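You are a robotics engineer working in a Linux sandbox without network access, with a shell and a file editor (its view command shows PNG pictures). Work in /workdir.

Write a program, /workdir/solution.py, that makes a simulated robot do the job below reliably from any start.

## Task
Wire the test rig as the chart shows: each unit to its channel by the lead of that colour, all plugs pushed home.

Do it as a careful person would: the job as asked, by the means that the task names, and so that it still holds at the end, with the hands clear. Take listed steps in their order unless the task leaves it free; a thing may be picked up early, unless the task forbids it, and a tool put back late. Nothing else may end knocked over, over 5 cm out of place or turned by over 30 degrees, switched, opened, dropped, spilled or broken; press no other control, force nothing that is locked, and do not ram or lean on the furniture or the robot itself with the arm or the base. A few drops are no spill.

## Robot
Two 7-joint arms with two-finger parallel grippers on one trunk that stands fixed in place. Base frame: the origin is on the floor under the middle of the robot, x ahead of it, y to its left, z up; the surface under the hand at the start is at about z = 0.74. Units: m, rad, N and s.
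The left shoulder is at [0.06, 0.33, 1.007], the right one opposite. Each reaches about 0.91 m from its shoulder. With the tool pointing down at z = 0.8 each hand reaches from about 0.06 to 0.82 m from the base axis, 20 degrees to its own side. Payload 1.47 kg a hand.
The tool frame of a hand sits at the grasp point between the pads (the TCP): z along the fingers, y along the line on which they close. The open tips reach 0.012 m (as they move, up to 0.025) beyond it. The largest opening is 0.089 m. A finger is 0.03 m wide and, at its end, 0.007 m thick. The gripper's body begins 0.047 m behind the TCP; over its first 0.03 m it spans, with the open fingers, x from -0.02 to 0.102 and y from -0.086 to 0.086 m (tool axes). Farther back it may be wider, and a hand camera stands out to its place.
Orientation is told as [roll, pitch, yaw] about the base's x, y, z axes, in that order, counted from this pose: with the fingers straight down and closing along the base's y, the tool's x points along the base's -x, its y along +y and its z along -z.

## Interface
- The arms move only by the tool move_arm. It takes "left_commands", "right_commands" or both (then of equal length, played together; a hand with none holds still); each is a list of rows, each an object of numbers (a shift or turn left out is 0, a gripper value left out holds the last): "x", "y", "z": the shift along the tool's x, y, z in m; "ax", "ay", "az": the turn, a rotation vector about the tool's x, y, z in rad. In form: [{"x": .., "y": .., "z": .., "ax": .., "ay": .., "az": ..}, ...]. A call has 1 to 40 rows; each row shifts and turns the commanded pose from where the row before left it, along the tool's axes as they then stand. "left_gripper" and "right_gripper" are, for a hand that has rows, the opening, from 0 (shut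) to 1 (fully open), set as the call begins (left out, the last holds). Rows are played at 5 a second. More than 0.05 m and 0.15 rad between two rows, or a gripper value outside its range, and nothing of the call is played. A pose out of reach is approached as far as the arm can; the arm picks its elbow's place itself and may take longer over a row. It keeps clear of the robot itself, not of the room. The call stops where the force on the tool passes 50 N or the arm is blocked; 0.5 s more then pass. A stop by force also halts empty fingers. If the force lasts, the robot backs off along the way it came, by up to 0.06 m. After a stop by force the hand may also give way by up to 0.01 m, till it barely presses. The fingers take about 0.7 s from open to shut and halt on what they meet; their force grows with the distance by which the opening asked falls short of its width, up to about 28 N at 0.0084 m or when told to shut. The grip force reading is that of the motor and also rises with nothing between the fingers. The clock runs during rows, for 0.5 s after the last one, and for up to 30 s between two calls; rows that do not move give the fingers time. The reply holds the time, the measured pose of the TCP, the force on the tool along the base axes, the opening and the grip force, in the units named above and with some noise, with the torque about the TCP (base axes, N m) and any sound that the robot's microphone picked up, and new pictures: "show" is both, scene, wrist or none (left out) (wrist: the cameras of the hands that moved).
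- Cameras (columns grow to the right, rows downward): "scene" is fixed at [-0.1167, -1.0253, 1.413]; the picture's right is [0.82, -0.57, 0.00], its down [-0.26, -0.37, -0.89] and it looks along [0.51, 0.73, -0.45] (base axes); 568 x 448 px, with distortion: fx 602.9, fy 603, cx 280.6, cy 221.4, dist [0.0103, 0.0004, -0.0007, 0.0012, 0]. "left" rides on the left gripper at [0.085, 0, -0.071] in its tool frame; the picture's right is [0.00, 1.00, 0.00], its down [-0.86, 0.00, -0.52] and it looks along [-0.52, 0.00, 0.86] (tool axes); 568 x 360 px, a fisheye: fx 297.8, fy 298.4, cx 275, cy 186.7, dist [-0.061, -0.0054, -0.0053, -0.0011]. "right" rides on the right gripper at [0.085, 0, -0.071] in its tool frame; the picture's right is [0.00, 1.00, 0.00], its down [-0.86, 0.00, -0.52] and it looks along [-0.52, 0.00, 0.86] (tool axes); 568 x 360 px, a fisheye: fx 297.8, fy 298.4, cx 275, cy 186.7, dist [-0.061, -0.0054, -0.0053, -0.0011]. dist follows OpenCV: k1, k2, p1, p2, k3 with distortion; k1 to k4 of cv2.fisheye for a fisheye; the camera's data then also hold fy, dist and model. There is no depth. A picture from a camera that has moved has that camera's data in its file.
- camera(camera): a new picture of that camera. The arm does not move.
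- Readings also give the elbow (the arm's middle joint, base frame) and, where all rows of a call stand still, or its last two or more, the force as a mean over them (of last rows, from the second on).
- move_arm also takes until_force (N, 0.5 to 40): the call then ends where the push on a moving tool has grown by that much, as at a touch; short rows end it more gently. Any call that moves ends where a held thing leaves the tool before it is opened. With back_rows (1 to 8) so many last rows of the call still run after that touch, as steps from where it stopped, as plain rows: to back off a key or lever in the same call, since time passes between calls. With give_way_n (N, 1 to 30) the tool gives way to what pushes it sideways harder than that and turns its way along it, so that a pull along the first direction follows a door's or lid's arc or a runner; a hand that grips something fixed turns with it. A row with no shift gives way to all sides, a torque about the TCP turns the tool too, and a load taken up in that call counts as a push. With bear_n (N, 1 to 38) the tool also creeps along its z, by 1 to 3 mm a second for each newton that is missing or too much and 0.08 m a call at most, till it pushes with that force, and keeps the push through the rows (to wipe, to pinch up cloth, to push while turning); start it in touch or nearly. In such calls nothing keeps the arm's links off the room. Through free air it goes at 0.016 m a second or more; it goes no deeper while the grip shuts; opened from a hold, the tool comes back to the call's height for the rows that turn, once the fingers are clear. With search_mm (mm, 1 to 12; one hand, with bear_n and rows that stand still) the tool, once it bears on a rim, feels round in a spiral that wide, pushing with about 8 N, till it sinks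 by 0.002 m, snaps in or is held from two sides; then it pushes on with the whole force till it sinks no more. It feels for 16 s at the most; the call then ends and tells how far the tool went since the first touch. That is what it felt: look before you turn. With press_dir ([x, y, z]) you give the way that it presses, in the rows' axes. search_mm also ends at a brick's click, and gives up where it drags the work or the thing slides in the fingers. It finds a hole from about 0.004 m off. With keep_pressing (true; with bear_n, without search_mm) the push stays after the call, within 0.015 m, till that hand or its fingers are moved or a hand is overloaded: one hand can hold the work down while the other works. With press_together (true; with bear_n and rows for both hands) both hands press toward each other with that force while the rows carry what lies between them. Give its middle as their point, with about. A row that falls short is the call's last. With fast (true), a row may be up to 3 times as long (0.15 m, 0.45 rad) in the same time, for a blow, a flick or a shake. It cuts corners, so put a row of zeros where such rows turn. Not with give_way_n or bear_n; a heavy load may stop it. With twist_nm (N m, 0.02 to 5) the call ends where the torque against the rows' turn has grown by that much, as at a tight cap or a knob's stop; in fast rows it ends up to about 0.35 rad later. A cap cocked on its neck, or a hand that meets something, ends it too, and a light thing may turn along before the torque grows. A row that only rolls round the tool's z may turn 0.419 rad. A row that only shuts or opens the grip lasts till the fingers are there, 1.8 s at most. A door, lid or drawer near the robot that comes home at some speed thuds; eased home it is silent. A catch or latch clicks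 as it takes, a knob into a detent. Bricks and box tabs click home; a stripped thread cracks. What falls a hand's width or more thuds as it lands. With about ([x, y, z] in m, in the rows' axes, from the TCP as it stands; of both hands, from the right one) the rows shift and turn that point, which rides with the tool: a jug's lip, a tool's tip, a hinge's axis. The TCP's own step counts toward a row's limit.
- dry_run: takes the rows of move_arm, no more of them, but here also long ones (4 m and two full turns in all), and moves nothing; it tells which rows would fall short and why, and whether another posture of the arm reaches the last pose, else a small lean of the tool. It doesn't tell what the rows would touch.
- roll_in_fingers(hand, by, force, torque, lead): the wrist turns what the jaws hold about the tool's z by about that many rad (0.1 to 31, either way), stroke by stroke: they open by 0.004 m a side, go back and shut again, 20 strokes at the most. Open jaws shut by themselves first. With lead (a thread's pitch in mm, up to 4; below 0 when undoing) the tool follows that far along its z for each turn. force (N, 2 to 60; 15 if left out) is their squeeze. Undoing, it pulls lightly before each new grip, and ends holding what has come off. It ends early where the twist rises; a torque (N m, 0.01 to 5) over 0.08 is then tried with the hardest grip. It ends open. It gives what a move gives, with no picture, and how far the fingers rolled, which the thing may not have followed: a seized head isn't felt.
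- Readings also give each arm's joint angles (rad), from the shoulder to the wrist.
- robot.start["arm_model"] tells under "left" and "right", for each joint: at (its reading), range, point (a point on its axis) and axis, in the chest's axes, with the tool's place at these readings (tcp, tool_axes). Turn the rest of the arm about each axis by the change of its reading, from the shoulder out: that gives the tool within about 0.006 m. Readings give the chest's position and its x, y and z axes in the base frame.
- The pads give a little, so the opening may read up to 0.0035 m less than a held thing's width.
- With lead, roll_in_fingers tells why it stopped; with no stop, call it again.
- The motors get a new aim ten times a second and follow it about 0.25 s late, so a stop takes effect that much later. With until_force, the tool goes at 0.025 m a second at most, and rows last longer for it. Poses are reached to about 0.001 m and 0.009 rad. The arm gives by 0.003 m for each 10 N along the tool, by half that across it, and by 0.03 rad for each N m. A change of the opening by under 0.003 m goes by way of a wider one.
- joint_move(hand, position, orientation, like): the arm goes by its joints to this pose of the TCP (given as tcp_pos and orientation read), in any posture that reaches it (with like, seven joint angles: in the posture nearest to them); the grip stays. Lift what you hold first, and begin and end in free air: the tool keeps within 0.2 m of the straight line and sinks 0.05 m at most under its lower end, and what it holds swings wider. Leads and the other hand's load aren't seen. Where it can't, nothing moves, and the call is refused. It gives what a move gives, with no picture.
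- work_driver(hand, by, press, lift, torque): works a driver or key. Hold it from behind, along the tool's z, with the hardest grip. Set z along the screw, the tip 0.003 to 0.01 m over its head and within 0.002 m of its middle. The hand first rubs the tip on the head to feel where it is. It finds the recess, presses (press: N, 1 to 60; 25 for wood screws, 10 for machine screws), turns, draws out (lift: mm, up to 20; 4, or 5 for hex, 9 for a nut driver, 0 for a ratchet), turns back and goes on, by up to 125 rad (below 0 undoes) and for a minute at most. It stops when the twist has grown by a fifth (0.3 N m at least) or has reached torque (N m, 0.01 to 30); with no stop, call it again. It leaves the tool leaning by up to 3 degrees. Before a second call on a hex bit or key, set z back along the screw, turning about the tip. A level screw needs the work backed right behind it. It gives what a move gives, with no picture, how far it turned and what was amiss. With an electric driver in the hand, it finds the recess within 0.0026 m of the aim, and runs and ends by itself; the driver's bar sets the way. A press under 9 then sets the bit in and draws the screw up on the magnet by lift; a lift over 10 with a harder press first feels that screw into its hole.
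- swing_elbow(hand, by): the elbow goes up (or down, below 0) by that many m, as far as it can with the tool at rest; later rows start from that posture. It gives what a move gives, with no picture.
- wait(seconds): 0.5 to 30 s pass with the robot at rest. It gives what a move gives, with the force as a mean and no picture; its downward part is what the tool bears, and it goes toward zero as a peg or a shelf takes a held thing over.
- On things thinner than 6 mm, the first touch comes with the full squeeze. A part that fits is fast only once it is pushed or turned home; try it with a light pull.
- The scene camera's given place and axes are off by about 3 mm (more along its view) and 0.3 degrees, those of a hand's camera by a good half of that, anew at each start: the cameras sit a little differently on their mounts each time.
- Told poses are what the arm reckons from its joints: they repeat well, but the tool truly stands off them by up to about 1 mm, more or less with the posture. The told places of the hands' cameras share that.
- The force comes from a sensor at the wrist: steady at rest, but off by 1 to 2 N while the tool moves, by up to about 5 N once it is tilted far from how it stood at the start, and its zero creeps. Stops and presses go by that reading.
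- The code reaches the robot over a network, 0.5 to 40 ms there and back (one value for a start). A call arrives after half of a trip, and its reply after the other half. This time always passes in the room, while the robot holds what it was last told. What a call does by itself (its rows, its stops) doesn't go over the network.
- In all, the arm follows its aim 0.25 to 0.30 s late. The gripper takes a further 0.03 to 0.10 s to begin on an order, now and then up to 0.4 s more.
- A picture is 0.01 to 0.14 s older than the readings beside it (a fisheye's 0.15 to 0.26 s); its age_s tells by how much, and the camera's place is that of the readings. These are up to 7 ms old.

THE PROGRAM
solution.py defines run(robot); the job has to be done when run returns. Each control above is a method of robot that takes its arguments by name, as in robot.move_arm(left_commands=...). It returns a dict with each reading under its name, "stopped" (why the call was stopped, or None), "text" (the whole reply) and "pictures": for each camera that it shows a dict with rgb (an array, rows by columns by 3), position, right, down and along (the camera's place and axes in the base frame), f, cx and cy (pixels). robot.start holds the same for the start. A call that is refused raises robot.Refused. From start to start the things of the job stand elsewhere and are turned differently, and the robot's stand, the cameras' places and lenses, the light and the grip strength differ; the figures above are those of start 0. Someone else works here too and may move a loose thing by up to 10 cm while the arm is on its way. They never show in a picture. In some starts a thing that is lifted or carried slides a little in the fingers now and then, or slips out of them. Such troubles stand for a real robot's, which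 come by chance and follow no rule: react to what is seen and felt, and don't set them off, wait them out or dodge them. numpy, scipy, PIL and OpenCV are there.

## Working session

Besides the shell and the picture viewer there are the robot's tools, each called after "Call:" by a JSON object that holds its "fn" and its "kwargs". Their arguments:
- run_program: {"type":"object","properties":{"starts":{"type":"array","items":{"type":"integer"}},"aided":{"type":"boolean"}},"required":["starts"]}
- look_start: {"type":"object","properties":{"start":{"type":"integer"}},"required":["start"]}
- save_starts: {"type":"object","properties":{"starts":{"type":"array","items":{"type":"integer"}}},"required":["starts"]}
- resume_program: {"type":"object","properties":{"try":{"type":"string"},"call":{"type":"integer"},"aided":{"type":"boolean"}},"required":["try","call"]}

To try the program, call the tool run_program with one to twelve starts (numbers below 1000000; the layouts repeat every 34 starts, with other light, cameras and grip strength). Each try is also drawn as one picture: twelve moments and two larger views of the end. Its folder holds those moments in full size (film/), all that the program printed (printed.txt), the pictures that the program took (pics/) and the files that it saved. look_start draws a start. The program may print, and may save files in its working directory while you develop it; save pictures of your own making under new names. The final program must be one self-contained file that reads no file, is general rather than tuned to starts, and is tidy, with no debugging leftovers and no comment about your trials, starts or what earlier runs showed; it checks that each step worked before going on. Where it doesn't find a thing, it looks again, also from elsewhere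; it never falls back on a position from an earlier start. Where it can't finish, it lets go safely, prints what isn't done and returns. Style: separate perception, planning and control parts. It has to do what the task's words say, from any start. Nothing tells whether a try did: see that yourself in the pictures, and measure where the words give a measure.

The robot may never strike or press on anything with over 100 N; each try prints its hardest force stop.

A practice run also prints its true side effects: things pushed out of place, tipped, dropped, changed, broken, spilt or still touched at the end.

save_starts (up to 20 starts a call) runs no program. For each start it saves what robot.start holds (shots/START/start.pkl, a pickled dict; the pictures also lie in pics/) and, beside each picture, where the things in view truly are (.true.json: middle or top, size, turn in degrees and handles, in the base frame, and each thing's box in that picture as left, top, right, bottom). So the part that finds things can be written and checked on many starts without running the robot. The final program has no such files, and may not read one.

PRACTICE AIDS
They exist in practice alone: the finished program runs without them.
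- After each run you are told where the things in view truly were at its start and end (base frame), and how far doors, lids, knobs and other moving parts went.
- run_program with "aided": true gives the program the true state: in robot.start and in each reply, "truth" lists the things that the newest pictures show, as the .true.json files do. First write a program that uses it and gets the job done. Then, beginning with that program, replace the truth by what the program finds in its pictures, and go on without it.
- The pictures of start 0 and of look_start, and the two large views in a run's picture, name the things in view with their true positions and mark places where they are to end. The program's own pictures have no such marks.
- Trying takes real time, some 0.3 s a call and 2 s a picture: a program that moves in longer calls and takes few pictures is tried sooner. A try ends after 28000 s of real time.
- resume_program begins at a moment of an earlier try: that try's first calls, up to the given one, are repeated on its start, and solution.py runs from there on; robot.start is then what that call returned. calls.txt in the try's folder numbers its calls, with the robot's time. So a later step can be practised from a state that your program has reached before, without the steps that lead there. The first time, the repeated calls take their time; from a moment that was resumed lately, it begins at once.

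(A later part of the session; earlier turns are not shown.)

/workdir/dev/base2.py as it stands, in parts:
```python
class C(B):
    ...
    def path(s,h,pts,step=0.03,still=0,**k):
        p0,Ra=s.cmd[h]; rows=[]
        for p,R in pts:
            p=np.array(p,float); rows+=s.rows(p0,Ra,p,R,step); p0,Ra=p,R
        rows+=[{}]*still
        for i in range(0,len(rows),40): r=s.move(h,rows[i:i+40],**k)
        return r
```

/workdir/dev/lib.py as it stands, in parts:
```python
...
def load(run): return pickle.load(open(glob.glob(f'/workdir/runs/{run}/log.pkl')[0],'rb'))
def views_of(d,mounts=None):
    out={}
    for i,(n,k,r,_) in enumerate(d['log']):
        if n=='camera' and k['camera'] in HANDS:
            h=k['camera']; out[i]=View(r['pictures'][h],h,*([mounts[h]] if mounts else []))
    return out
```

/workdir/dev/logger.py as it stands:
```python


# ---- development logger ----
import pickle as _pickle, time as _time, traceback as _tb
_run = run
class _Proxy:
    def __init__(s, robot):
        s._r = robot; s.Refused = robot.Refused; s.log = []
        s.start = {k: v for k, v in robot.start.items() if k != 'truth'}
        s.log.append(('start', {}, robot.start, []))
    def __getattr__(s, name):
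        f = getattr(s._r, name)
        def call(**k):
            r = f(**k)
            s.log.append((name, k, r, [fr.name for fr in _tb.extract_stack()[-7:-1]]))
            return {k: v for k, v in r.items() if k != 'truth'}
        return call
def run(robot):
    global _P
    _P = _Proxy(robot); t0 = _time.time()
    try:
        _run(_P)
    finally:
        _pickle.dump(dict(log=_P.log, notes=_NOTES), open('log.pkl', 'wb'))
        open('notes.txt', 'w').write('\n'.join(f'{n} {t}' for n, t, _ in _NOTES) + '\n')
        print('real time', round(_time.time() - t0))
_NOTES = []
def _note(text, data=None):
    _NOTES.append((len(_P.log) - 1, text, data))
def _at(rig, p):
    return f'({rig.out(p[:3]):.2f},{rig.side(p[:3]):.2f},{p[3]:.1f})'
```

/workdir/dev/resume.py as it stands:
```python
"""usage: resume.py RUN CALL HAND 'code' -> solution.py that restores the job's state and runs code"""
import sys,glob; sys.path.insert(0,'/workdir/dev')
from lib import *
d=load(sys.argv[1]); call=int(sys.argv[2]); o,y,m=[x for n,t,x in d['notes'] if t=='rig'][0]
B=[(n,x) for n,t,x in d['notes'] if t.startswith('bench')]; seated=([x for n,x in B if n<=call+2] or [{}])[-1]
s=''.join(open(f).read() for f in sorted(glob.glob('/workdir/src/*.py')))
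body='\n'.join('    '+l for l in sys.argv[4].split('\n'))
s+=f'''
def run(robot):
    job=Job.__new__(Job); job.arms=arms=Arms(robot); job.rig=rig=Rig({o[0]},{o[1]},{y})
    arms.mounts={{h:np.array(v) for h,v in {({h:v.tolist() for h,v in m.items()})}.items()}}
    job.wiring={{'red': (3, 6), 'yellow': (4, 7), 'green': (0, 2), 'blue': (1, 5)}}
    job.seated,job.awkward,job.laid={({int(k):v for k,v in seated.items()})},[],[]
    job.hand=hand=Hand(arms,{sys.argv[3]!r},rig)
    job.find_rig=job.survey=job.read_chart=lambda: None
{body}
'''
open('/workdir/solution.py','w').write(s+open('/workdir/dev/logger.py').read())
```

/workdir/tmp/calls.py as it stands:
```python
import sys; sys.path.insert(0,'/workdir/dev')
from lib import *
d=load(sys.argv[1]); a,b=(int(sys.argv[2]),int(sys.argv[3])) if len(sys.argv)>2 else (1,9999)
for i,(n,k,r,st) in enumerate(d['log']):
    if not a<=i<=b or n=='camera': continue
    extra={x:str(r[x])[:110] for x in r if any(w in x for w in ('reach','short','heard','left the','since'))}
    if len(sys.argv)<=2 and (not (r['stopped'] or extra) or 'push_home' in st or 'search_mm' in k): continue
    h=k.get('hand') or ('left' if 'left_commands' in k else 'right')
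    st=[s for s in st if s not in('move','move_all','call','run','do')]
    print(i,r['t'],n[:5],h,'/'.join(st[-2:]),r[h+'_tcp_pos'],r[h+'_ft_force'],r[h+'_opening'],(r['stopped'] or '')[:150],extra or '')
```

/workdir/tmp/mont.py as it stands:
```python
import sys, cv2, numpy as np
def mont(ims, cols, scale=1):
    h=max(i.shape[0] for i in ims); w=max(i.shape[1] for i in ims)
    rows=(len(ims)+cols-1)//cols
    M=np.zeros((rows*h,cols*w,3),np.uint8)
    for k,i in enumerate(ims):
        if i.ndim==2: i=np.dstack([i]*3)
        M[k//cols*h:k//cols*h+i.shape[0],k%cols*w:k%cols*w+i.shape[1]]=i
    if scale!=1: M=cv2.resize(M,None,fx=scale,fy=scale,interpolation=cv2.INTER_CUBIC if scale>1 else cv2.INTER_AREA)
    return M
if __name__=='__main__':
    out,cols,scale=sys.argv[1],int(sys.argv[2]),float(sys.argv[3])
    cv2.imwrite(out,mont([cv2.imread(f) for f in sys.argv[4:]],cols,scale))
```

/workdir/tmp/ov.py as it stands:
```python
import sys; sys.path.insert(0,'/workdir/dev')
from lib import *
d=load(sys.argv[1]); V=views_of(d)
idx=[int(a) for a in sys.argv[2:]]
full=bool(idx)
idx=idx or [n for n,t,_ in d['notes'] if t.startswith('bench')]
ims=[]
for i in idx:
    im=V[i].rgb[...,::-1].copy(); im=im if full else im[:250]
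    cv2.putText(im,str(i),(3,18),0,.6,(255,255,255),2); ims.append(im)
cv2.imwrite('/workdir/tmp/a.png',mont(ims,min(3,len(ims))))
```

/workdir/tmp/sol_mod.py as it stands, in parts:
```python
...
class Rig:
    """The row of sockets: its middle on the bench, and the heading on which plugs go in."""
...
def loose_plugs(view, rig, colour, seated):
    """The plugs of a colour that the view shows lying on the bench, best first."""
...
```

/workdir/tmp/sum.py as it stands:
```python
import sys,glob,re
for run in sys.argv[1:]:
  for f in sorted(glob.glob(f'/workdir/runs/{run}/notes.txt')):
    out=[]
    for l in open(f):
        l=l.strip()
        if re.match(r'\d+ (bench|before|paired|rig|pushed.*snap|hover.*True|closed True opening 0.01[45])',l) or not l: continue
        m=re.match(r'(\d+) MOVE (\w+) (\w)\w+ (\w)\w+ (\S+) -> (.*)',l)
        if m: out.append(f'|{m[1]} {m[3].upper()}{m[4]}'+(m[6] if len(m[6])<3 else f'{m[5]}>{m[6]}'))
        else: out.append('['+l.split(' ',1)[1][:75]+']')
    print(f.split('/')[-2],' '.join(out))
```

Call:
{"fn": "run_program", "kwargs": {"starts": [5,23,11,30], "aided": true}}

```text
start 5: the program ran to its end; ended at 608 s after 347 calls; force stops 0; side effects: none; picture: runs/014_start5/film.png
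truly, at the start (base frame, m): red lead middle [0.295, 0.179, 0.74]; red plug middle [0.414, 0.221, 0.747], turned -89.0 degrees; red plug middle [0.416, 0.141, 0.748], turned -88.0 degrees; blue lead middle [0.398, 0.137, 0.743]; blue plug middle [0.507, 0.203, 0.747], turned -77.0 degrees; blue plug middle [0.524, 0.125, 0.747], turned -79.0 degrees; yellow lead middle [0.362, 0.061, 0.744]; yellow plug middle [0.488, 0.051, 0.748], turned -113.0 degrees; yellow plug middle [0.457, -0.024, 0.747], turned -112.0 degrees; green lead middle [0.432, -0.199, 0.743]; green plug middle [0.558, -0.185, 0.747], turned -102.0 degrees; green plug middle [0.541, -0.263, 0.747], turned -102.0 degrees
truly, at the end (base frame, m): red lead middle [0.491, -0.018, 0.758]; red plug middle [0.602, 0.085, 0.78], turned -90.0 degrees; red plug middle [0.602, -0.12, 0.78], turned -90.0 degrees; blue lead middle [0.5, 0.114, 0.76]; blue plug middle [0.602, 0.24, 0.78], turned -90.0 degrees; blue plug middle [0.602, -0.015, 0.78], turned -90.0 degrees; yellow lead middle [0.503, -0.097, 0.758]; yellow plug middle [0.602, 0.035, 0.78], turned -90.0 degrees; yellow plug middle [0.602, -0.23, 0.78], turned -90.0 degrees; green lead middle [0.519, 0.24, 0.76]; green plug middle [0.602, 0.35, 0.78], turned -90.0 degrees; green plug middle [0.602, 0.135, 0.78], turned -90.0 degrees; pony middle [0.397, -0.524, 0.787], turned -90.0 degrees; pony middle [0.397, -0.59, 0.787], turned -90.0 degrees; pony middle [0.447, -0.524, 0.787], turned -90.0 degrees; pony middle [0.447, -0.59, 0.787], turned -90.0 degrees
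All four leads are wired as the chart shows.
real time 1120

start 23: the program ran to its end; ended at 493 s after 306 calls; force stops 0; side effects: none; picture: runs/014_start23/film.png
truly, at the start (base frame, m): red lead middle [0.301, 0.167, 0.743]; red plug middle [0.377, 0.269, 0.747], turned -55.0 degrees; red plug middle [0.422, 0.203, 0.747], turned -57.0 degrees; blue lead middle [0.3, 0.103, 0.745]; blue plug middle [0.42, 0.137, 0.748], turned -95.0 degrees; blue plug middle [0.42, 0.057, 0.747], turned -91.0 degrees; yellow lead middle [0.316, -0.114, 0.744]; yellow plug middle [0.385, -0.005, 0.747], turned -52.0 degrees; yellow plug middle [0.437, -0.073, 0.747], turned -52.0 degrees; green lead middle [0.279, -0.123, 0.743]; green plug middle [0.393, -0.166, 0.747], turned -127.0 degrees; green plug middle [0.35, -0.233, 0.747], turned -129.0 degrees; wiring chart middle [0.763, 0.04, 0.873], turned -86.0 degrees
truly, at the end (base frame, m): red lead middle [0.391, -0.066, 0.758]; red plug middle [0.502, 0.035, 0.78], turned -90.0 degrees; red plug middle [0.502, -0.17, 0.78], turned -90.0 degrees; blue lead middle [0.4, 0.065, 0.758]; blue plug middle [0.502, 0.19, 0.78], turned -90.0 degrees; blue plug middle [0.502, -0.065, 0.78], turned -90.0 degrees; yellow lead middle [0.403, -0.146, 0.757]; yellow plug middle [0.502, -0.015, 0.78], turned -90.0 degrees; yellow plug middle [0.502, -0.28, 0.78], turned -90.0 degrees; green lead middle [0.395, 0.183, 0.776]; green plug middle [0.502, 0.085, 0.78], turned 90.0 degrees; green plug middle [0.502, 0.3, 0.78], turned -177.0 degrees; pony middle [0.297, -0.574, 0.787], turned -90.0 degrees; pony middle [0.347, -0.574, 0.787], turned -90.0 degrees; pony middle [0.297, -0.64, 0.787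], turned -90.0 degrees; pony middle [0.347, -0.64, 0.787], turned -90.0 degrees
All four leads are wired as the chart shows.
real time 1129

start 11: the program ran to its end; ended at 847 s after 504 calls; force stops 0; side effects: none; picture: runs/014_start11/film.png
truly, at the start (base frame, m): red lead middle [0.269, 0.235, 0.743]; red plug middle [0.393, 0.261, 0.747], turned -96.0 degrees; red plug middle [0.384, 0.181, 0.747], turned -96.0 degrees; blue lead middle [0.277, 0.03, 0.743]; blue plug middle [0.356, 0.129, 0.747], turned -57.0 degrees; blue plug middle [0.4, 0.062, 0.747], turned -57.0 degrees; yellow lead middle [0.339, -0.114, 0.744]; yellow plug middle [0.413, -0.01, 0.747], turned -53.0 degrees; yellow plug middle [0.46, -0.074, 0.747], turned -54.0 degrees; green lead middle [0.304, -0.17, 0.743]; green plug middle [0.43, -0.154, 0.748], turned -101.0 degrees; green plug middle [0.415, -0.233, 0.747], turned -101.0 degrees; wiring chart middle [0.769, 0.041, 0.873], turned -93.0 degrees
truly, at the end (base frame, m): red lead middle [0.396, -0.053, 0.758]; red plug middle [0.502, 0.035, 0.78], turned -90.0 degrees; red plug middle [0.502, -0.17, 0.78], turned -90.0 degrees; blue lead middle [0.414, 0.083, 0.761]; blue plug middle [0.502, 0.19, 0.78], turned -90.0 degrees; blue plug middle [0.502, -0.065, 0.78], turned -90.0 degrees; yellow lead middle [0.409, -0.135, 0.757]; yellow plug middle [0.502, -0.015, 0.78], turned -90.0 degrees; yellow plug middle [0.502, -0.28, 0.78], turned -90.0 degrees; green lead middle [0.479, 0.155, 0.819]; green plug middle [0.502, 0.085, 0.78], turned -90.0 degrees; green plug middle [0.502, 0.3, 0.78], turned 82.0 degrees; pony middle [0.297, -0.574, 0.787], turned -90.0 degrees; pony middle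 [0.347, -0.574, 0.787], turned -90.0 degrees; pony middle [0.297, -0.64, 0.787], turned -90.0 degrees; pony middle [0.347, -0.64, 0.787], turned -90.0 degrees
All four leads are wired as the chart shows.
real time 1795

start 30: the program ran to its end; ended at 390 s after 238 calls; force stops 0; side effects: none; picture: runs/014_start30/film.png
truly, at the start (base frame, m): red lead middle [0.333, 0.183, 0.743]; red plug middle [0.452, 0.227, 0.747], turned -88.0 degrees; red plug middle [0.455, 0.148, 0.747], turned -88.0 degrees; blue lead middle [0.353, -0.001, 0.743]; blue plug middle [0.479, 0.009, 0.747], turned -104.0 degrees; blue plug middle [0.46, -0.069, 0.747], turned -104.0 degrees; yellow lead middle [0.369, -0.208, 0.743]; yellow plug middle [0.486, -0.159, 0.747], turned -86.0 degrees; yellow plug middle [0.493, -0.238, 0.747], turned -85.0 degrees; green lead middle [0.342, -0.28, 0.744]; green plug middle [0.47, -0.297, 0.748], turned -112.0 degrees; green plug middle [0.434, -0.36, 0.747], turned -115.0 degrees
truly, at the end (base frame, m): red lead middle [0.441, -0.167, 0.758]; red plug middle [0.552, -0.065, 0.78], turned -90.0 degrees; red plug middle [0.552, -0.27, 0.78], turned -90.0 degrees; blue lead middle [0.451, -0.036, 0.758]; blue plug middle [0.552, 0.09, 0.78], turned -90.0 degrees; blue plug middle [0.552, -0.165, 0.78], turned -90.0 degrees; yellow lead middle [0.453, -0.247, 0.757]; yellow plug middle [0.552, -0.115, 0.78], turned -90.0 degrees; yellow plug middle [0.552, -0.38, 0.78], turned -90.0 degrees; green lead middle [0.443, 0.093, 0.758]; green plug middle [0.552, 0.2, 0.78], turned -90.0 degrees; green plug middle [0.552, -0.015, 0.78], turned -90.0 degrees; pony middle [0.347, -0.674, 0.787], turned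 -90.0 degrees; pony middle [0.397, -0.674, 0.787], turned -90.0 degrees; pony middle [0.347, -0.74, 0.787], turned -90.0 degrees; pony middle [0.397, -0.74, 0.787], turned -90.0 degrees
All four leads are wired as the chart shows.
real time 734
```

```bash
cd /workdir && python3 tmp/sum.py '014_*' | sed -e 's/\[gap \([0-9]\) /[g\1 /g' | cut -c1-4200; python3 tmp/ov.py 014_start11
```

```text
014_start11 |21 Rg(0.11,-0.24,-0.2)>(0.22,-0.29,0.0) |39 Rg(0.09,-0.16,-0.1)>(0.22,-0.22,0.0) |56 Ry4 |75 Rg(0.18,-0.22,-1.1)>(0.22,-0.36,0.0) |92 Rg(0.09,-0.26,-0.9)>(0.22,-0.33,0.0) |109 Ry7 |128 Lr(0.14,0.17,-0.1)>(0.22,0.22,0.0) |146 Lb1 [touch 0.0011] [searched 0.0195] |166 Rb5 |186 Lr6 [HOOKED] [HOOKED] |210 Lr3 |229 Rg(0.24,-0.25,-2.2)>(0.20,0.11,0.0) |247 Lg0 [closed True opening 0.0207 z 0.7679 raised 0.0007 pre 0.033] [HOOKED] [HOOKED] |271 LT(0.11,0.07,1.2)>(0.07,0.12,1.2) [tug caught True 0.0027] [tug dragged True None] |285 LT(0.08,0.06,1.2)>(0.10,0.21,1.5) [tug caught False 0.0] |298 LT(0.08,0.07,1.2)>(0.09,0.22,1.5) [tug caught False 0.0] |311 LT(0.07,0.09,1.2)>(0.10,0.24,1.5) [tug caught False 0.0] |324 LT(0.09,0.04,1.1)>(0.07,0.19,1.4) [tug caught False 0.0024] |337 LT(0.08,0.10,1.3)>(0.12,0.25,1.6) [tug caught False 0.0] |350 LT(0.09,0.06,1.2)>(0.10,0.21,1.5) [tug caught False 0.0] |363 LT(0.08,0.11,1.4)>(0.07,0.17,1.4) [tug caught False 0.0] |376 LT(0.11,0.05,1.4)>(0.07,0.19,1.4) [tug caught True 0.0024] [tug dragged True None] |391 LT(0.07,0.16,1.1)>(0.18,0.26,2.3) [tug caught True 0.0015] [tug dragged True None] |406 LT(0.17,0.26,3.9)>(0.11,0.29,3.7) [tug caught False 0.0] |420 LT(0.15,0.27,3.4)>(0.09,0.24,2.1) [tug caught False 0.0] |434 LT(0.16,0.25,3.8)>(0.11,0.28,3.9) [tug caught True 0.0033] [tug dragged True None] |449 Lg2 [not under the hand] |457 LT(0.10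,0.27,0.1)>(0.13,0.20,-0.9) [tug caught True 0.0033] [tug dragged True None] |472 Lg2 [touch 0.0002] [searched 0.0205] [HOOKED] [HOOKED] [g0 0.0006 q 0.99] [g1 0.0009 q 1.00] [g2 -0.0003 q 0.84] [g3 -0.0003 q 1.00] [g4 -0.0002 q 1.00] [g5 -0.0002 q 0.91] [g6 0.0005 q 0.99] [g7 0.0006 q 1.00]
014_start23 |21 Rg(0.17,-0.23,-0.7)>(0.22,-0.29,-0.0) |39 Rg(0.13,-0.18,-0.2)>(0.22,-0.24,-0.0) |56 Ry4 |75 Rg(0.18,-0.23,-1.1)>(0.22,-0.35,-0.0) |92 Rg(0.09,-0.26,-0.9)>(0.22,-0.35,-0.0) |109 Ry7 |128 Lr(0.10,0.18,0.6)>(0.23,0.25,-0.0) |146 Lb1 |165 Rb5 |185 Lr6 [touch 0.0027] [searched 0.0202] |206 Lr3 |225 Rg(0.22,-0.23,-2.1)>(0.20,0.11,-0.0) |243 Lg0 |263 LT(0.12,0.09,1.3)>(0.11,0.24,1.6) [tug caught True 0.0027] [tug dragged True None] |278 Rg2 [g6 0.0004 q 0.97] [g7 0.0004 q 0.97] [g2 0.0007 q 1.00] [g3 0.0007 q 1.00] [g4 0.0006 q 1.00] [g5 0.0006 q 0.99] [g0 0.0007 q 0.99] [g1 0.0008 q 1.00]
014_start30 |21 Rg(0.14,-0.26,-0.5)>(0.22,-0.32,0.0) |38 Rg(0.11,-0.21,-0.1)>(0.22,-0.25,0.0) |55 Ry4 |74 Ry7 |93 Lb1 |113 Rb5 |133 Rr6 |152 Lr3 |172 Rg(0.22,-0.25,-0.1)>(0.22,0.11,0.0) |190 Lg0 |210 Rg2 [g6 0.0004 q 1.00] [g7 0.0003 q 1.00] [g2 -0.0005 q 1.00] [g3 -0.0006 q 1.00] [g4 -0.0004 q 1.00] [g5 -0.0002 q 1.00] [g0 -0.0001 q 1.00] [g1 -0.0000 q 1.00]
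014_start5 |21 Rg(0.08,-0.32,-0.3)>(0.22,-0.37,0.0) |39 Rg(0.07,-0.25,-0.1)>(0.20,-0.28,0.0) |56 Ly4 |76 Ry7 |96 Lb1 [touch 0.0021] [searched 0.0196] |117 Lb5 |136 Rr6 [touch 0.0025] [searched 0.0241] |157 Lr3 [pushed depth 0.0198 heard  force [-0.3  0.8 -1.6]] |178 Lg0 |197 Rg(0.24,0.05,-1.8)>(0.22,0.06,0.0) [not under the hand] |204 LT(0.23,0.08,1.2)>(0.21,0.13,1.2) [tug caught True 0.0032] [tug dragged True None] |219 Rg(0.22,0.10,-1.8)>(0.22,0.08,0.0) [not under the hand] |226 LT(0.21,0.13,1.4)>(0.20,0.18,1.4) [tug caught True 0.0032] [tug dragged True None] |241 Rg(0.21,0.15,-1.6)>(0.22,0.10,0.0) [not under the hand] |248 LT(0.21,0.18,1.6)>(0.26,0.21,2.5) [tug caught True 0.0032] [tug dragged True None] |263 LT(0.25,0.21,1.8)>(0.19,0.24,0.6) [tug caught True 0.0032] [tug dragged True None] |277 LT(0.20,0.24,1.4)>(0.16,0.28,0.8) [tug caught True 0.0032] [tug dragged True None] |291 LT(0.18,0.29,1.6)>(0.14,0.31,0.7) [tug caught True 0.0032] [tug dragged True None] |305 LT(0.16,0.33,1.4)>(0.12,0.36,0.8) [tug caught True 0.0032] [tug dragged True None] |319 Lg2 [touch -0.0003] [searched 0.0175] [g0 0.0005 q 1.00] [g1 0.0002 q 1.00] [g2 0.0005 q 1.00] [g3 0.0005 q 1.00] [g4 0.0002 q 1.00] [g5 0.0003 q 0.99] [g6 0.0002 q 1.00] [g7 0.0004 q 1.00]
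```

View /workdir/tmp/a.png

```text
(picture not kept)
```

```bash
cd /workdir; python3 tmp/calls.py 014_start11 | cut -c1-210; python3 tmp/calls.py 014_start5 | cut -c1-250; python3 tmp/calls.py 014_start23 | cut -c1-210; python3 tmp/calls.py 014_start30 | cut -c1-210; python3 - <<'E'
import sys; sys.path.insert(0,'/workdir/dev')
from lib import *
ims=[]
for run,rng in (('014_start11',((286,292),(407,414),(450,453))),('014_start5',((197,201),(219,223)))):
    d=load(run); V=views_of(d)
    for a,b in rng:
        for i in V:
            if a<=i<=b:
                im=V[i].rgb[...,::-1].copy(); cv2.putText(im,run[-2:]+' '+str(i),(3,18),0,.6,(255,255,255),2); ims.append(im)
cv2.imwrite('/workdir/tmp/a.png',mont(ims,3))
E
```

```text
90 126.0 joint right look_over/unwind [0.3865, 0.0098, 1.0498] [0.1, -0.1, 0.0] 0.0279  {'heard': 'thud'}
158 232.6 move_ left plug_in/feel [0.4569, 0.1908, 0.798] [-0.5, -0.1, 1.1] 0.0153 stopped in row 6 (left hand): the force on the tool changed by as much as was asked; the commanded pose now lies on the row's l
203 314.9 move_ left let_go/feel [0.4923, -0.1696, 0.8398] [-0.8, -0.1, 0.7] 0.0279 stopped in row 2 (left hand): the force on the tool changed by as much as was asked; the commanded pose now lies on the row's 
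205 316.7 move_ left let_go/feel [0.4923, -0.1696, 0.84] [-0.8, 0.1, 0.7] 0.0279 stopped in row 2 (left hand): the force on the tool changed by as much as was asked; the commanded pose now lies on the row's lin
264 418.8 move_ left let_go/feel [0.4928, 0.301, 0.8431] [-0.1, 0.0, 1.8] 0.0279 stopped in row 2 (left hand): the force on the tool changed by as much as was asked; the commanded pose now lies on the row's lin
266 421.5 move_ left let_go/feel [0.4958, 0.3005, 0.8432] [0.5, -0.7, -0.1] 0.0279 stopped in row 1 (left hand): the force on the tool changed by as much as was asked; the commanded pose now lies on the row's l
380 598.2 move_ left close_at/feel [0.3898, 0.0652, 0.7683] [0.3, -0.1, 1.3] 0.0177 stopped in row 5 (left hand): the force on the tool changed by as much as was asked; the commanded pose now lies on the row's 
385 609.0 move_ left tug/feel [0.4424, 0.199, 0.7776] [-0.7, -3.2, 1.6] 0.0024 stopped in row 4 (left hand): the force on the tool changed by as much as was asked; the commanded pose now lies on the row's line,
395 627.9 move_ left close_at/feel [0.4369, 0.174, 0.769] [-0.2, -0.5, 1.0] 0.018 stopped in row 5 (left hand): the force on the tool changed by as much as was asked; the commanded pose now lies on the row's li
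410 662.6 move_ left close_at/feel [0.3431, 0.2747, 0.7691] [0.2, -0.3, 1.9] 0.0183 stopped in row 5 (left hand): the force on the tool changed by as much as was asked; the commanded pose now lies on the row's 
424 689.6 move_ left close_at/feel [0.3538, 0.2723, 0.7691] [-0.5, 0.3, 1.9] 0.0177 stopped in row 6 (left hand): the force on the tool changed by as much as was asked; the commanded pose now lies on the row's 
438 716.8 move_ left close_at/feel [0.3516, 0.2624, 0.7688] [0.6, 0.0, 1.1] 0.018 stopped in row 5 (left hand): the force on the tool changed by as much as was asked; the commanded pose now lies on the row's li
461 760.9 move_ left close_at/feel [0.4031, 0.2813, 0.7687] [-0.4, 0.6, 1.9] 0.018 stopped in row 5 (left hand): the force on the tool changed by as much as was asked; the commanded pose now lies on the row's l
484 804.2 move_ left plug_in/feel [0.4556, 0.0854, 0.7945] [-0.3, 0.4, -0.7] 0.0153 stopped in row 7 (left hand): the force on the tool changed by as much as was asked; the commanded pose now lies on the row's 
489 821.7 move_ left let_go/feel [0.483, 0.0902, 0.8694] [-0.8, 3.1, -3.0] 0.0273 stopped in row 8 (left hand): the force on the tool changed by as much as was asked; the commanded pose now lies on the row's li
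491 824.9 move_ left let_go/feel [0.4843, 0.0869, 0.8725] [-0.7, 2.9, -2.7] 0.0273 stopped in row 8 (left hand): the force on the tool changed by as much as was asked; the commanded pose now lies on the row's l
33 40.0 move_ right set_down/feel [0.3899, -0.3108, 0.7672] [0.0, -0.1, 1.2] 0.0149 stopped in row 4 (right hand): the force on the tool changed by as much as was asked; the commanded pose now lies on the row's line, as far along as t 
109 163.2 move_ left plug_in/feel [0.5582, 0.2406, 0.7983] [-0.4, 0.3, 0.1] 0.0151 stopped in row 7 (left hand): the force on the tool changed by as much as was asked; the commanded pose now lies on the row's line, as far along as th 
149 230.9 move_ right plug_in/feel [0.5589, -0.1203, 0.8013] [-0.8, 0.2, 0.8] 0.0149 stopped in row 7 (right hand): the force on the tool changed by as much as was asked; the commanded pose now lies on the row's line, as far along as t 
331 579.6 move_ left plug_in/feel [0.5552, 0.1351, 0.7975] [-0.4, 0.4, 0.9] 0.0151 stopped in row 5 (left hand): the force on the tool changed by as much as was asked; the commanded pose now lies on the row's line, as far along as th 
50 60.6 move_ right set_down/feel [0.2896, -0.23, 0.7699] [0.0, 0.3, 0.8] 0.0152 stopped in row 4 (right hand): the force on the tool changed by as much as was asked; the commanded pose now lies on the row's li
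90 125.3 joint right look_over/unwind [0.387, 0.0085, 1.0496] [0.8, 0.0, 0.3] 0.0281  {'heard': 'thud'}
107 152.3 joint right look_over/unwind [0.3859, 0.0112, 1.0501] [0.2, 0.8, -0.3] 0.0281  {'heard': 'thud'}
198 302.2 move_ left plug_in/feel [0.4582, -0.1705, 0.798] [0.5, 0.3, 0.8] 0.0152 stopped in row 7 (left hand): the force on the tool changed by as much as was asked; the commanded pose now lies on the row's li
267 425.2 move_ left close_at/feel [0.3836, 0.1023, 0.769] [0.3, 0.3, 1.5] 0.018 stopped in row 5 (left hand): the force on the tool changed by as much as was asked; the commanded pose now lies on the row's lin
184 294.1 move_ right set_down/feel [0.3399, 0.0196, 0.7667] [-0.3, -0.1, 0.4] 0.0152 stopped in row 3 (right hand): the force on the tool changed by as much as was asked; the commanded pose now lies on the row
```

View /workdir/tmp/a.png

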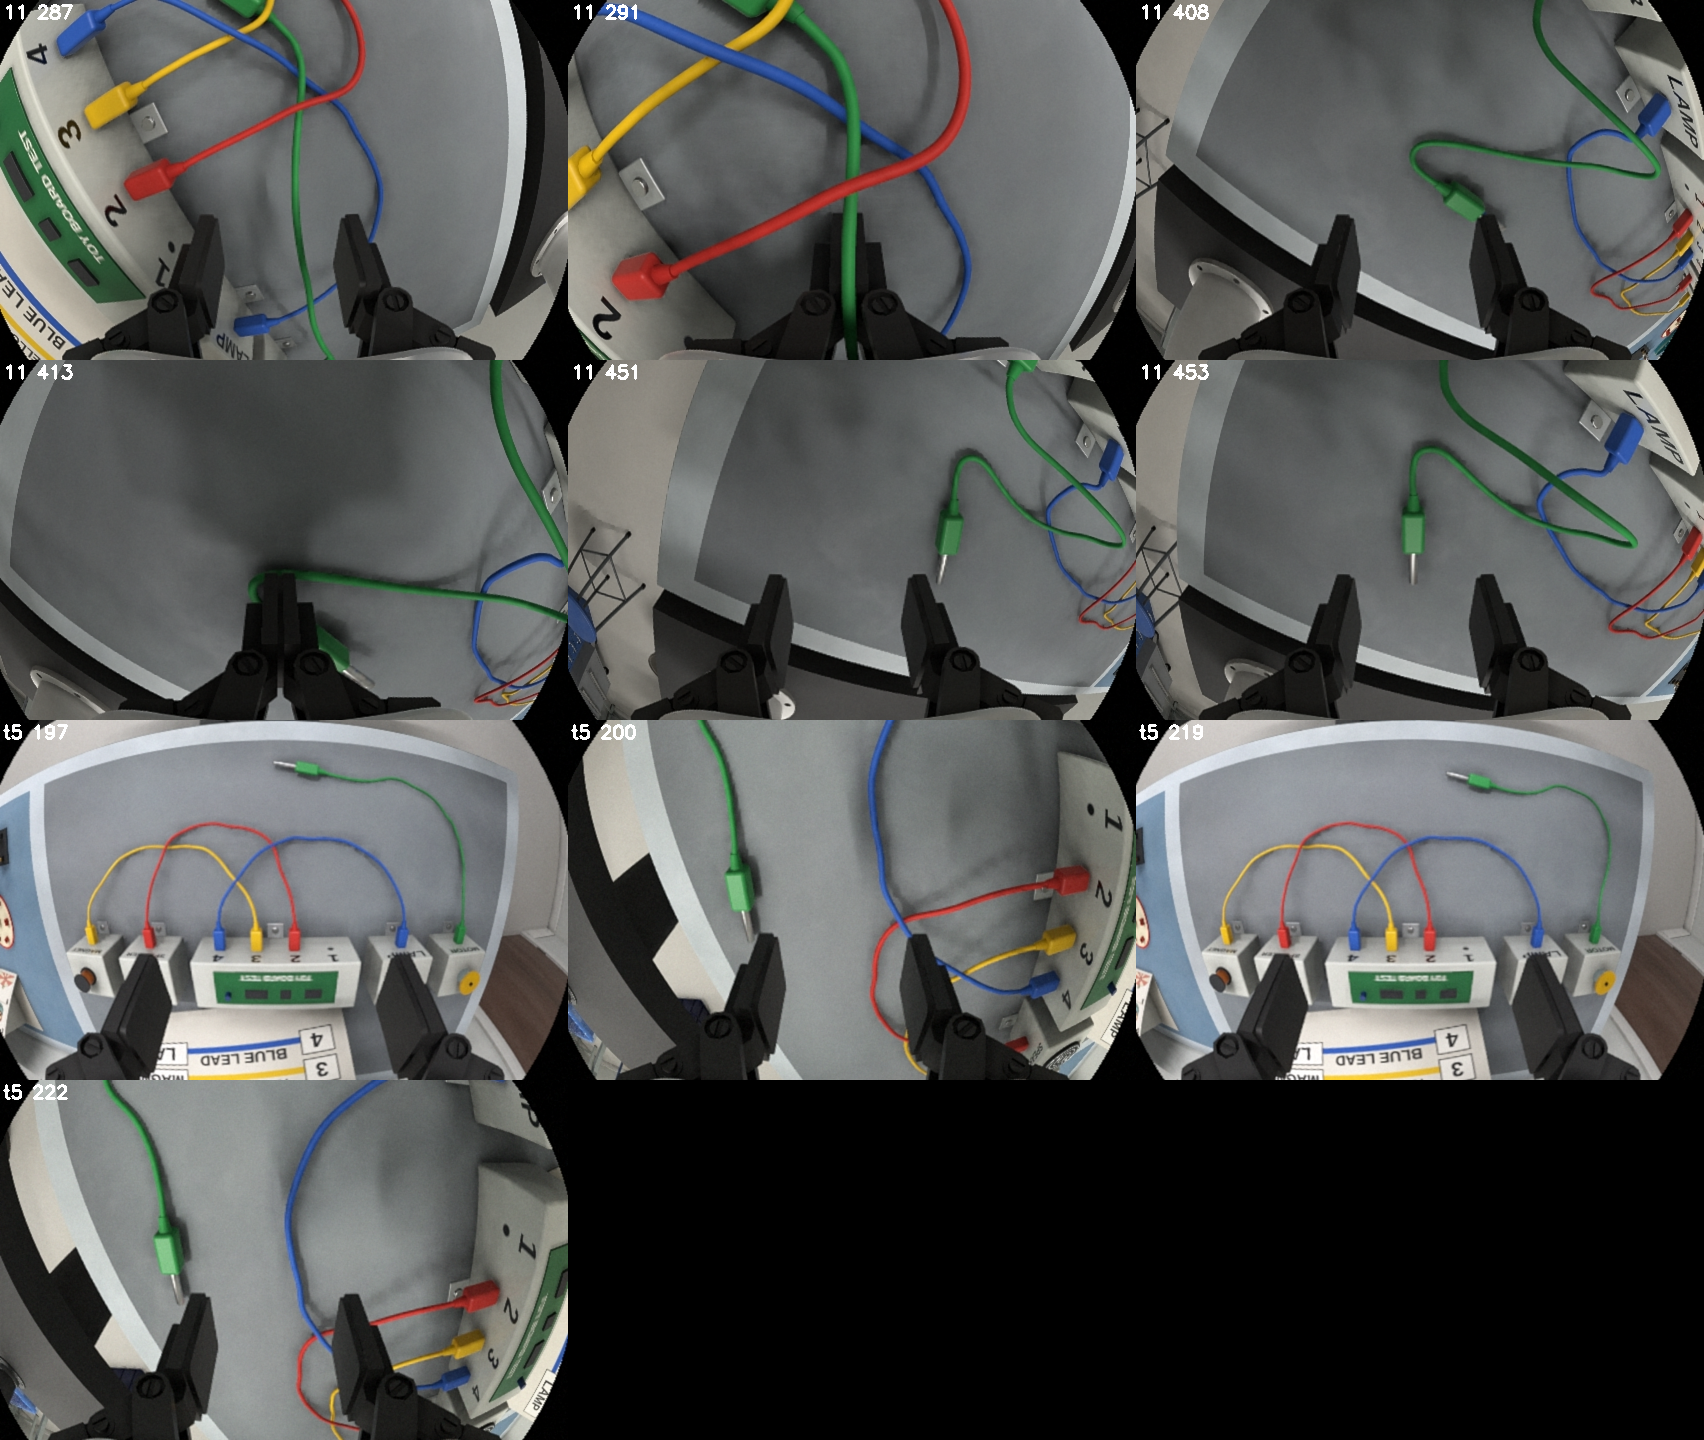

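```bash
cd /workdir && python3 tmp/calls.py 014_start11 80 90 | cut -c1-140; python3 - <<'E'
import sys; sys.path.insert(0,'/workdir/dev')
from lib import *
ims=[]
for run,idx in (('014_start5',(200,222)),('014_start11',(451,453))):
    d=load(run); o,y,m=[x for n,t,x in d['notes'] if t=='rig'][0]; V=views_of(d,m); rig=Rig(o[0],o[1],y)
    for i in idx:
        print(run,i,[(p.centre,round(p.yaw,2),round(p.quality,2)) for p in loose_plugs(V[i],rig,'green',[0])])
for run,rng in (('014_start11',((77,92),)),('014_start23',((77,109),))):
    d=load(run); V=views_of(d)
    for a,b in rng:
        for i in V:
            if a<=i<=b:
                im=V[i].rgb[...,::-1].copy(); cv2.putText(im,run[-2:]+' '+str(i),(3,18),0,.6,(255,255,255),2); ims.append(im)
cv2.imwrite('/workdir/tmp/a.png',cv2.resize(mont(ims,4),None,fx=0.75,fy=0.75,interpolation=cv2.INTER_AREA))
E
```

```text
80 107.4 move_ right take/close_at [0.3225, -0.2112, 0.7915] [0.5, 0.2, 0.3] 0.0327  
81 108.9 move_ right close_at/feel [0.3236, -0.2109, 0.7664] [0.3, 0.1, 0.4] 0.0327  
82 110.1 move_ right close_at/grip [0.3236, -0.2109, 0.7664] [0.3, 0.0, 0.2] 0.0153  
84 114.1 move_ right lay_down/carry [0.2893, -0.3495, 0.7818] [0.0, -0.2, 0.3] 0.0153  
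85 114.8 move_ right lay_down/set_down [0.2893, -0.3494, 0.7818] [-0.1, -0.1, 0.3] 0.0153  
86 116.0 move_ right set_down/feel [0.2893, -0.3497, 0.7671] [0.2, -0.1, 0.0] 0.0153  
87 117.0 move_ right let_go/grip [0.2892, -0.3498, 0.7671] [0.4, -0.1, 0.1] 0.0279  
88 118.3 move_ right set_down/let_go [0.2888, -0.3495, 0.8449] [-0.3, 0.0, 0.0] 0.0279  
89 123.3 move_ right let_go/feel [0.2886, -0.3489, 0.9508] [-0.1, 0.2, 0.1] 0.0279  
90 126.0 joint right look_over/unwind [0.3865, 0.0098, 1.0498] [0.1, -0.1, 0.0] 0.0279  {'heard': 'thud'}
014_start5 200 []
014_start5 222 []
014_start11 451 [(array([0.3615, 0.2617, 0.7475]), np.float64(-2.66), np.float64(0.97))]
014_start11 453 []
```

View /workdir/tmp/a.png

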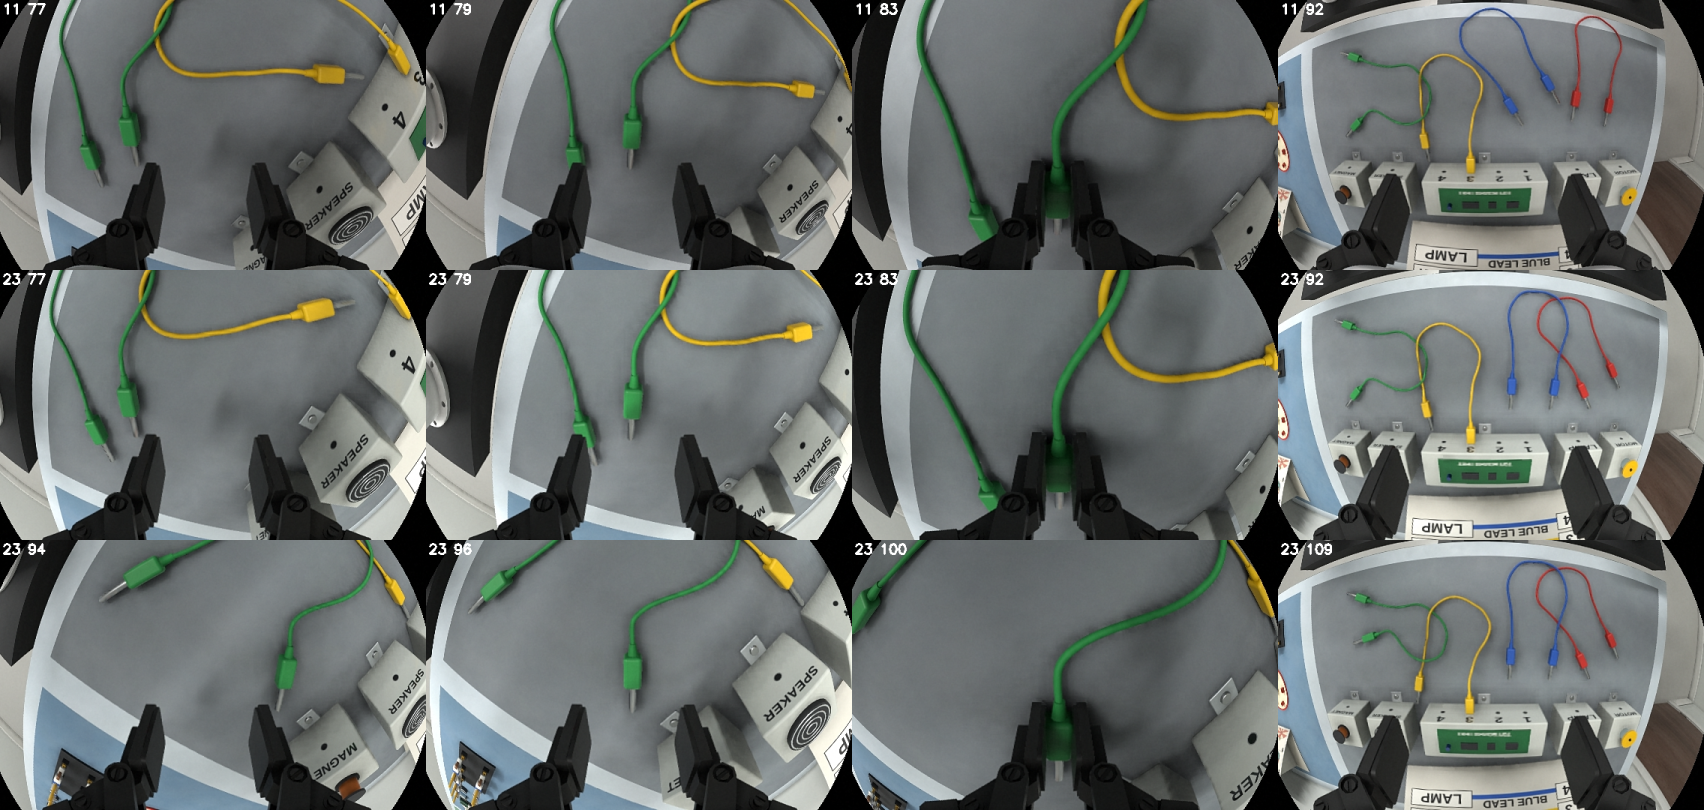

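```bash
cd /workdir && python3 dev/resume.py 014_start11 86 right 'arms.look("right")
arms.grip("right",0.028); arms.look("right")
hand.look_from(shifted(hand.aim,0.02*UP),step=SLOW)
hand.look_from(at_height(hand.aim,HOVER_Z),step=CARRYING)
hand.look_from(at_height(hand.aim,CLEAR_Z),step=CARRYING)
arms.grip("right",0.05); hand.look_from()'
```

```text
(no output)
```

Call:
{"fn": "resume_program", "kwargs": {"try": "014_start11", "call": 86, "aided": true}}

```text
start 11: the program ran to its end; ended at 124 s after 12 calls; force stops 0; side effects: none; picture: runs/015_start11/film.png
truly, at the start (base frame, m): red lead middle [0.269, 0.235, 0.743]; red plug middle [0.393, 0.261, 0.747], turned -96.0 degrees; red plug middle [0.384, 0.181, 0.747], turned -96.0 degrees; blue lead middle [0.277, 0.03, 0.743]; blue plug middle [0.356, 0.129, 0.747], turned -57.0 degrees; blue plug middle [0.4, 0.062, 0.747], turned -57.0 degrees; yellow lead middle [0.339, -0.114, 0.744]; yellow plug middle [0.413, -0.01, 0.747], turned -53.0 degrees; yellow plug middle [0.46, -0.074, 0.747], turned -54.0 degrees; green lead middle [0.304, -0.17, 0.743]; green plug middle [0.43, -0.154, 0.748], turned -101.0 degrees; green plug middle [0.415, -0.233, 0.747], turned -101.0 degrees; wiring chart middle [0.769, 0.041, 0.873], turned -93.0 degrees
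truly, at the end (base frame, m): red lead middle [0.269, 0.235, 0.743]; red plug middle [0.393, 0.261, 0.747], turned -96.0 degrees; red plug middle [0.384, 0.181, 0.747], turned -96.0 degrees; blue lead middle [0.277, 0.03, 0.743]; blue plug middle [0.356, 0.129, 0.747], turned -57.0 degrees; blue plug middle [0.4, 0.062, 0.747], turned -57.0 degrees; yellow lead middle [0.37, -0.081, 0.754]; yellow plug middle [0.502, -0.015, 0.78], turned -90.0 degrees; yellow plug middle [0.465, -0.097, 0.747], turned -60.0 degrees; green lead middle [0.334, -0.21, 0.744]; green plug middle [0.279, -0.327, 0.748], turned 173.0 degrees; green plug middle [0.261, -0.275, 0.747], turned 154.0 degrees; pony middle [0.297, -0.574, 0.787], turned -90.0 degrees; pony middle [0.347, -0.574, 0.787], turned -90.0 degrees; pony middle [0.297, -0.64, 0.787], turned -90.0 degrees; pony middle [0.347, -0.64, 0.787], turned -90.0 degrees
real time 30
```

```bash
cd /workdir && cat > tmp/all.py <<'E'
import sys; sys.path.insert(0,'/workdir/dev')
from lib import *
d=load(sys.argv[1]); V=views_of(d); a,b=map(int,sys.argv[2:4]) if len(sys.argv)>2 else (0,9999)
ims=[]
for i in V:
    if a<=i<=b:
        im=V[i].rgb[...,::-1].copy(); cv2.putText(im,str(i),(3,18),0,.6,(255,255,255),2); ims.append(im)
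cv2.imwrite('/workdir/tmp/a.png',mont(ims,3) if len(ims)<7 else cv2.resize(mont(ims,4),None,fx=0.7,fy=0.7,interpolation=cv2.INTER_AREA))
E
python3 tmp/all.py '015_*'
```

```text
(no output)
```

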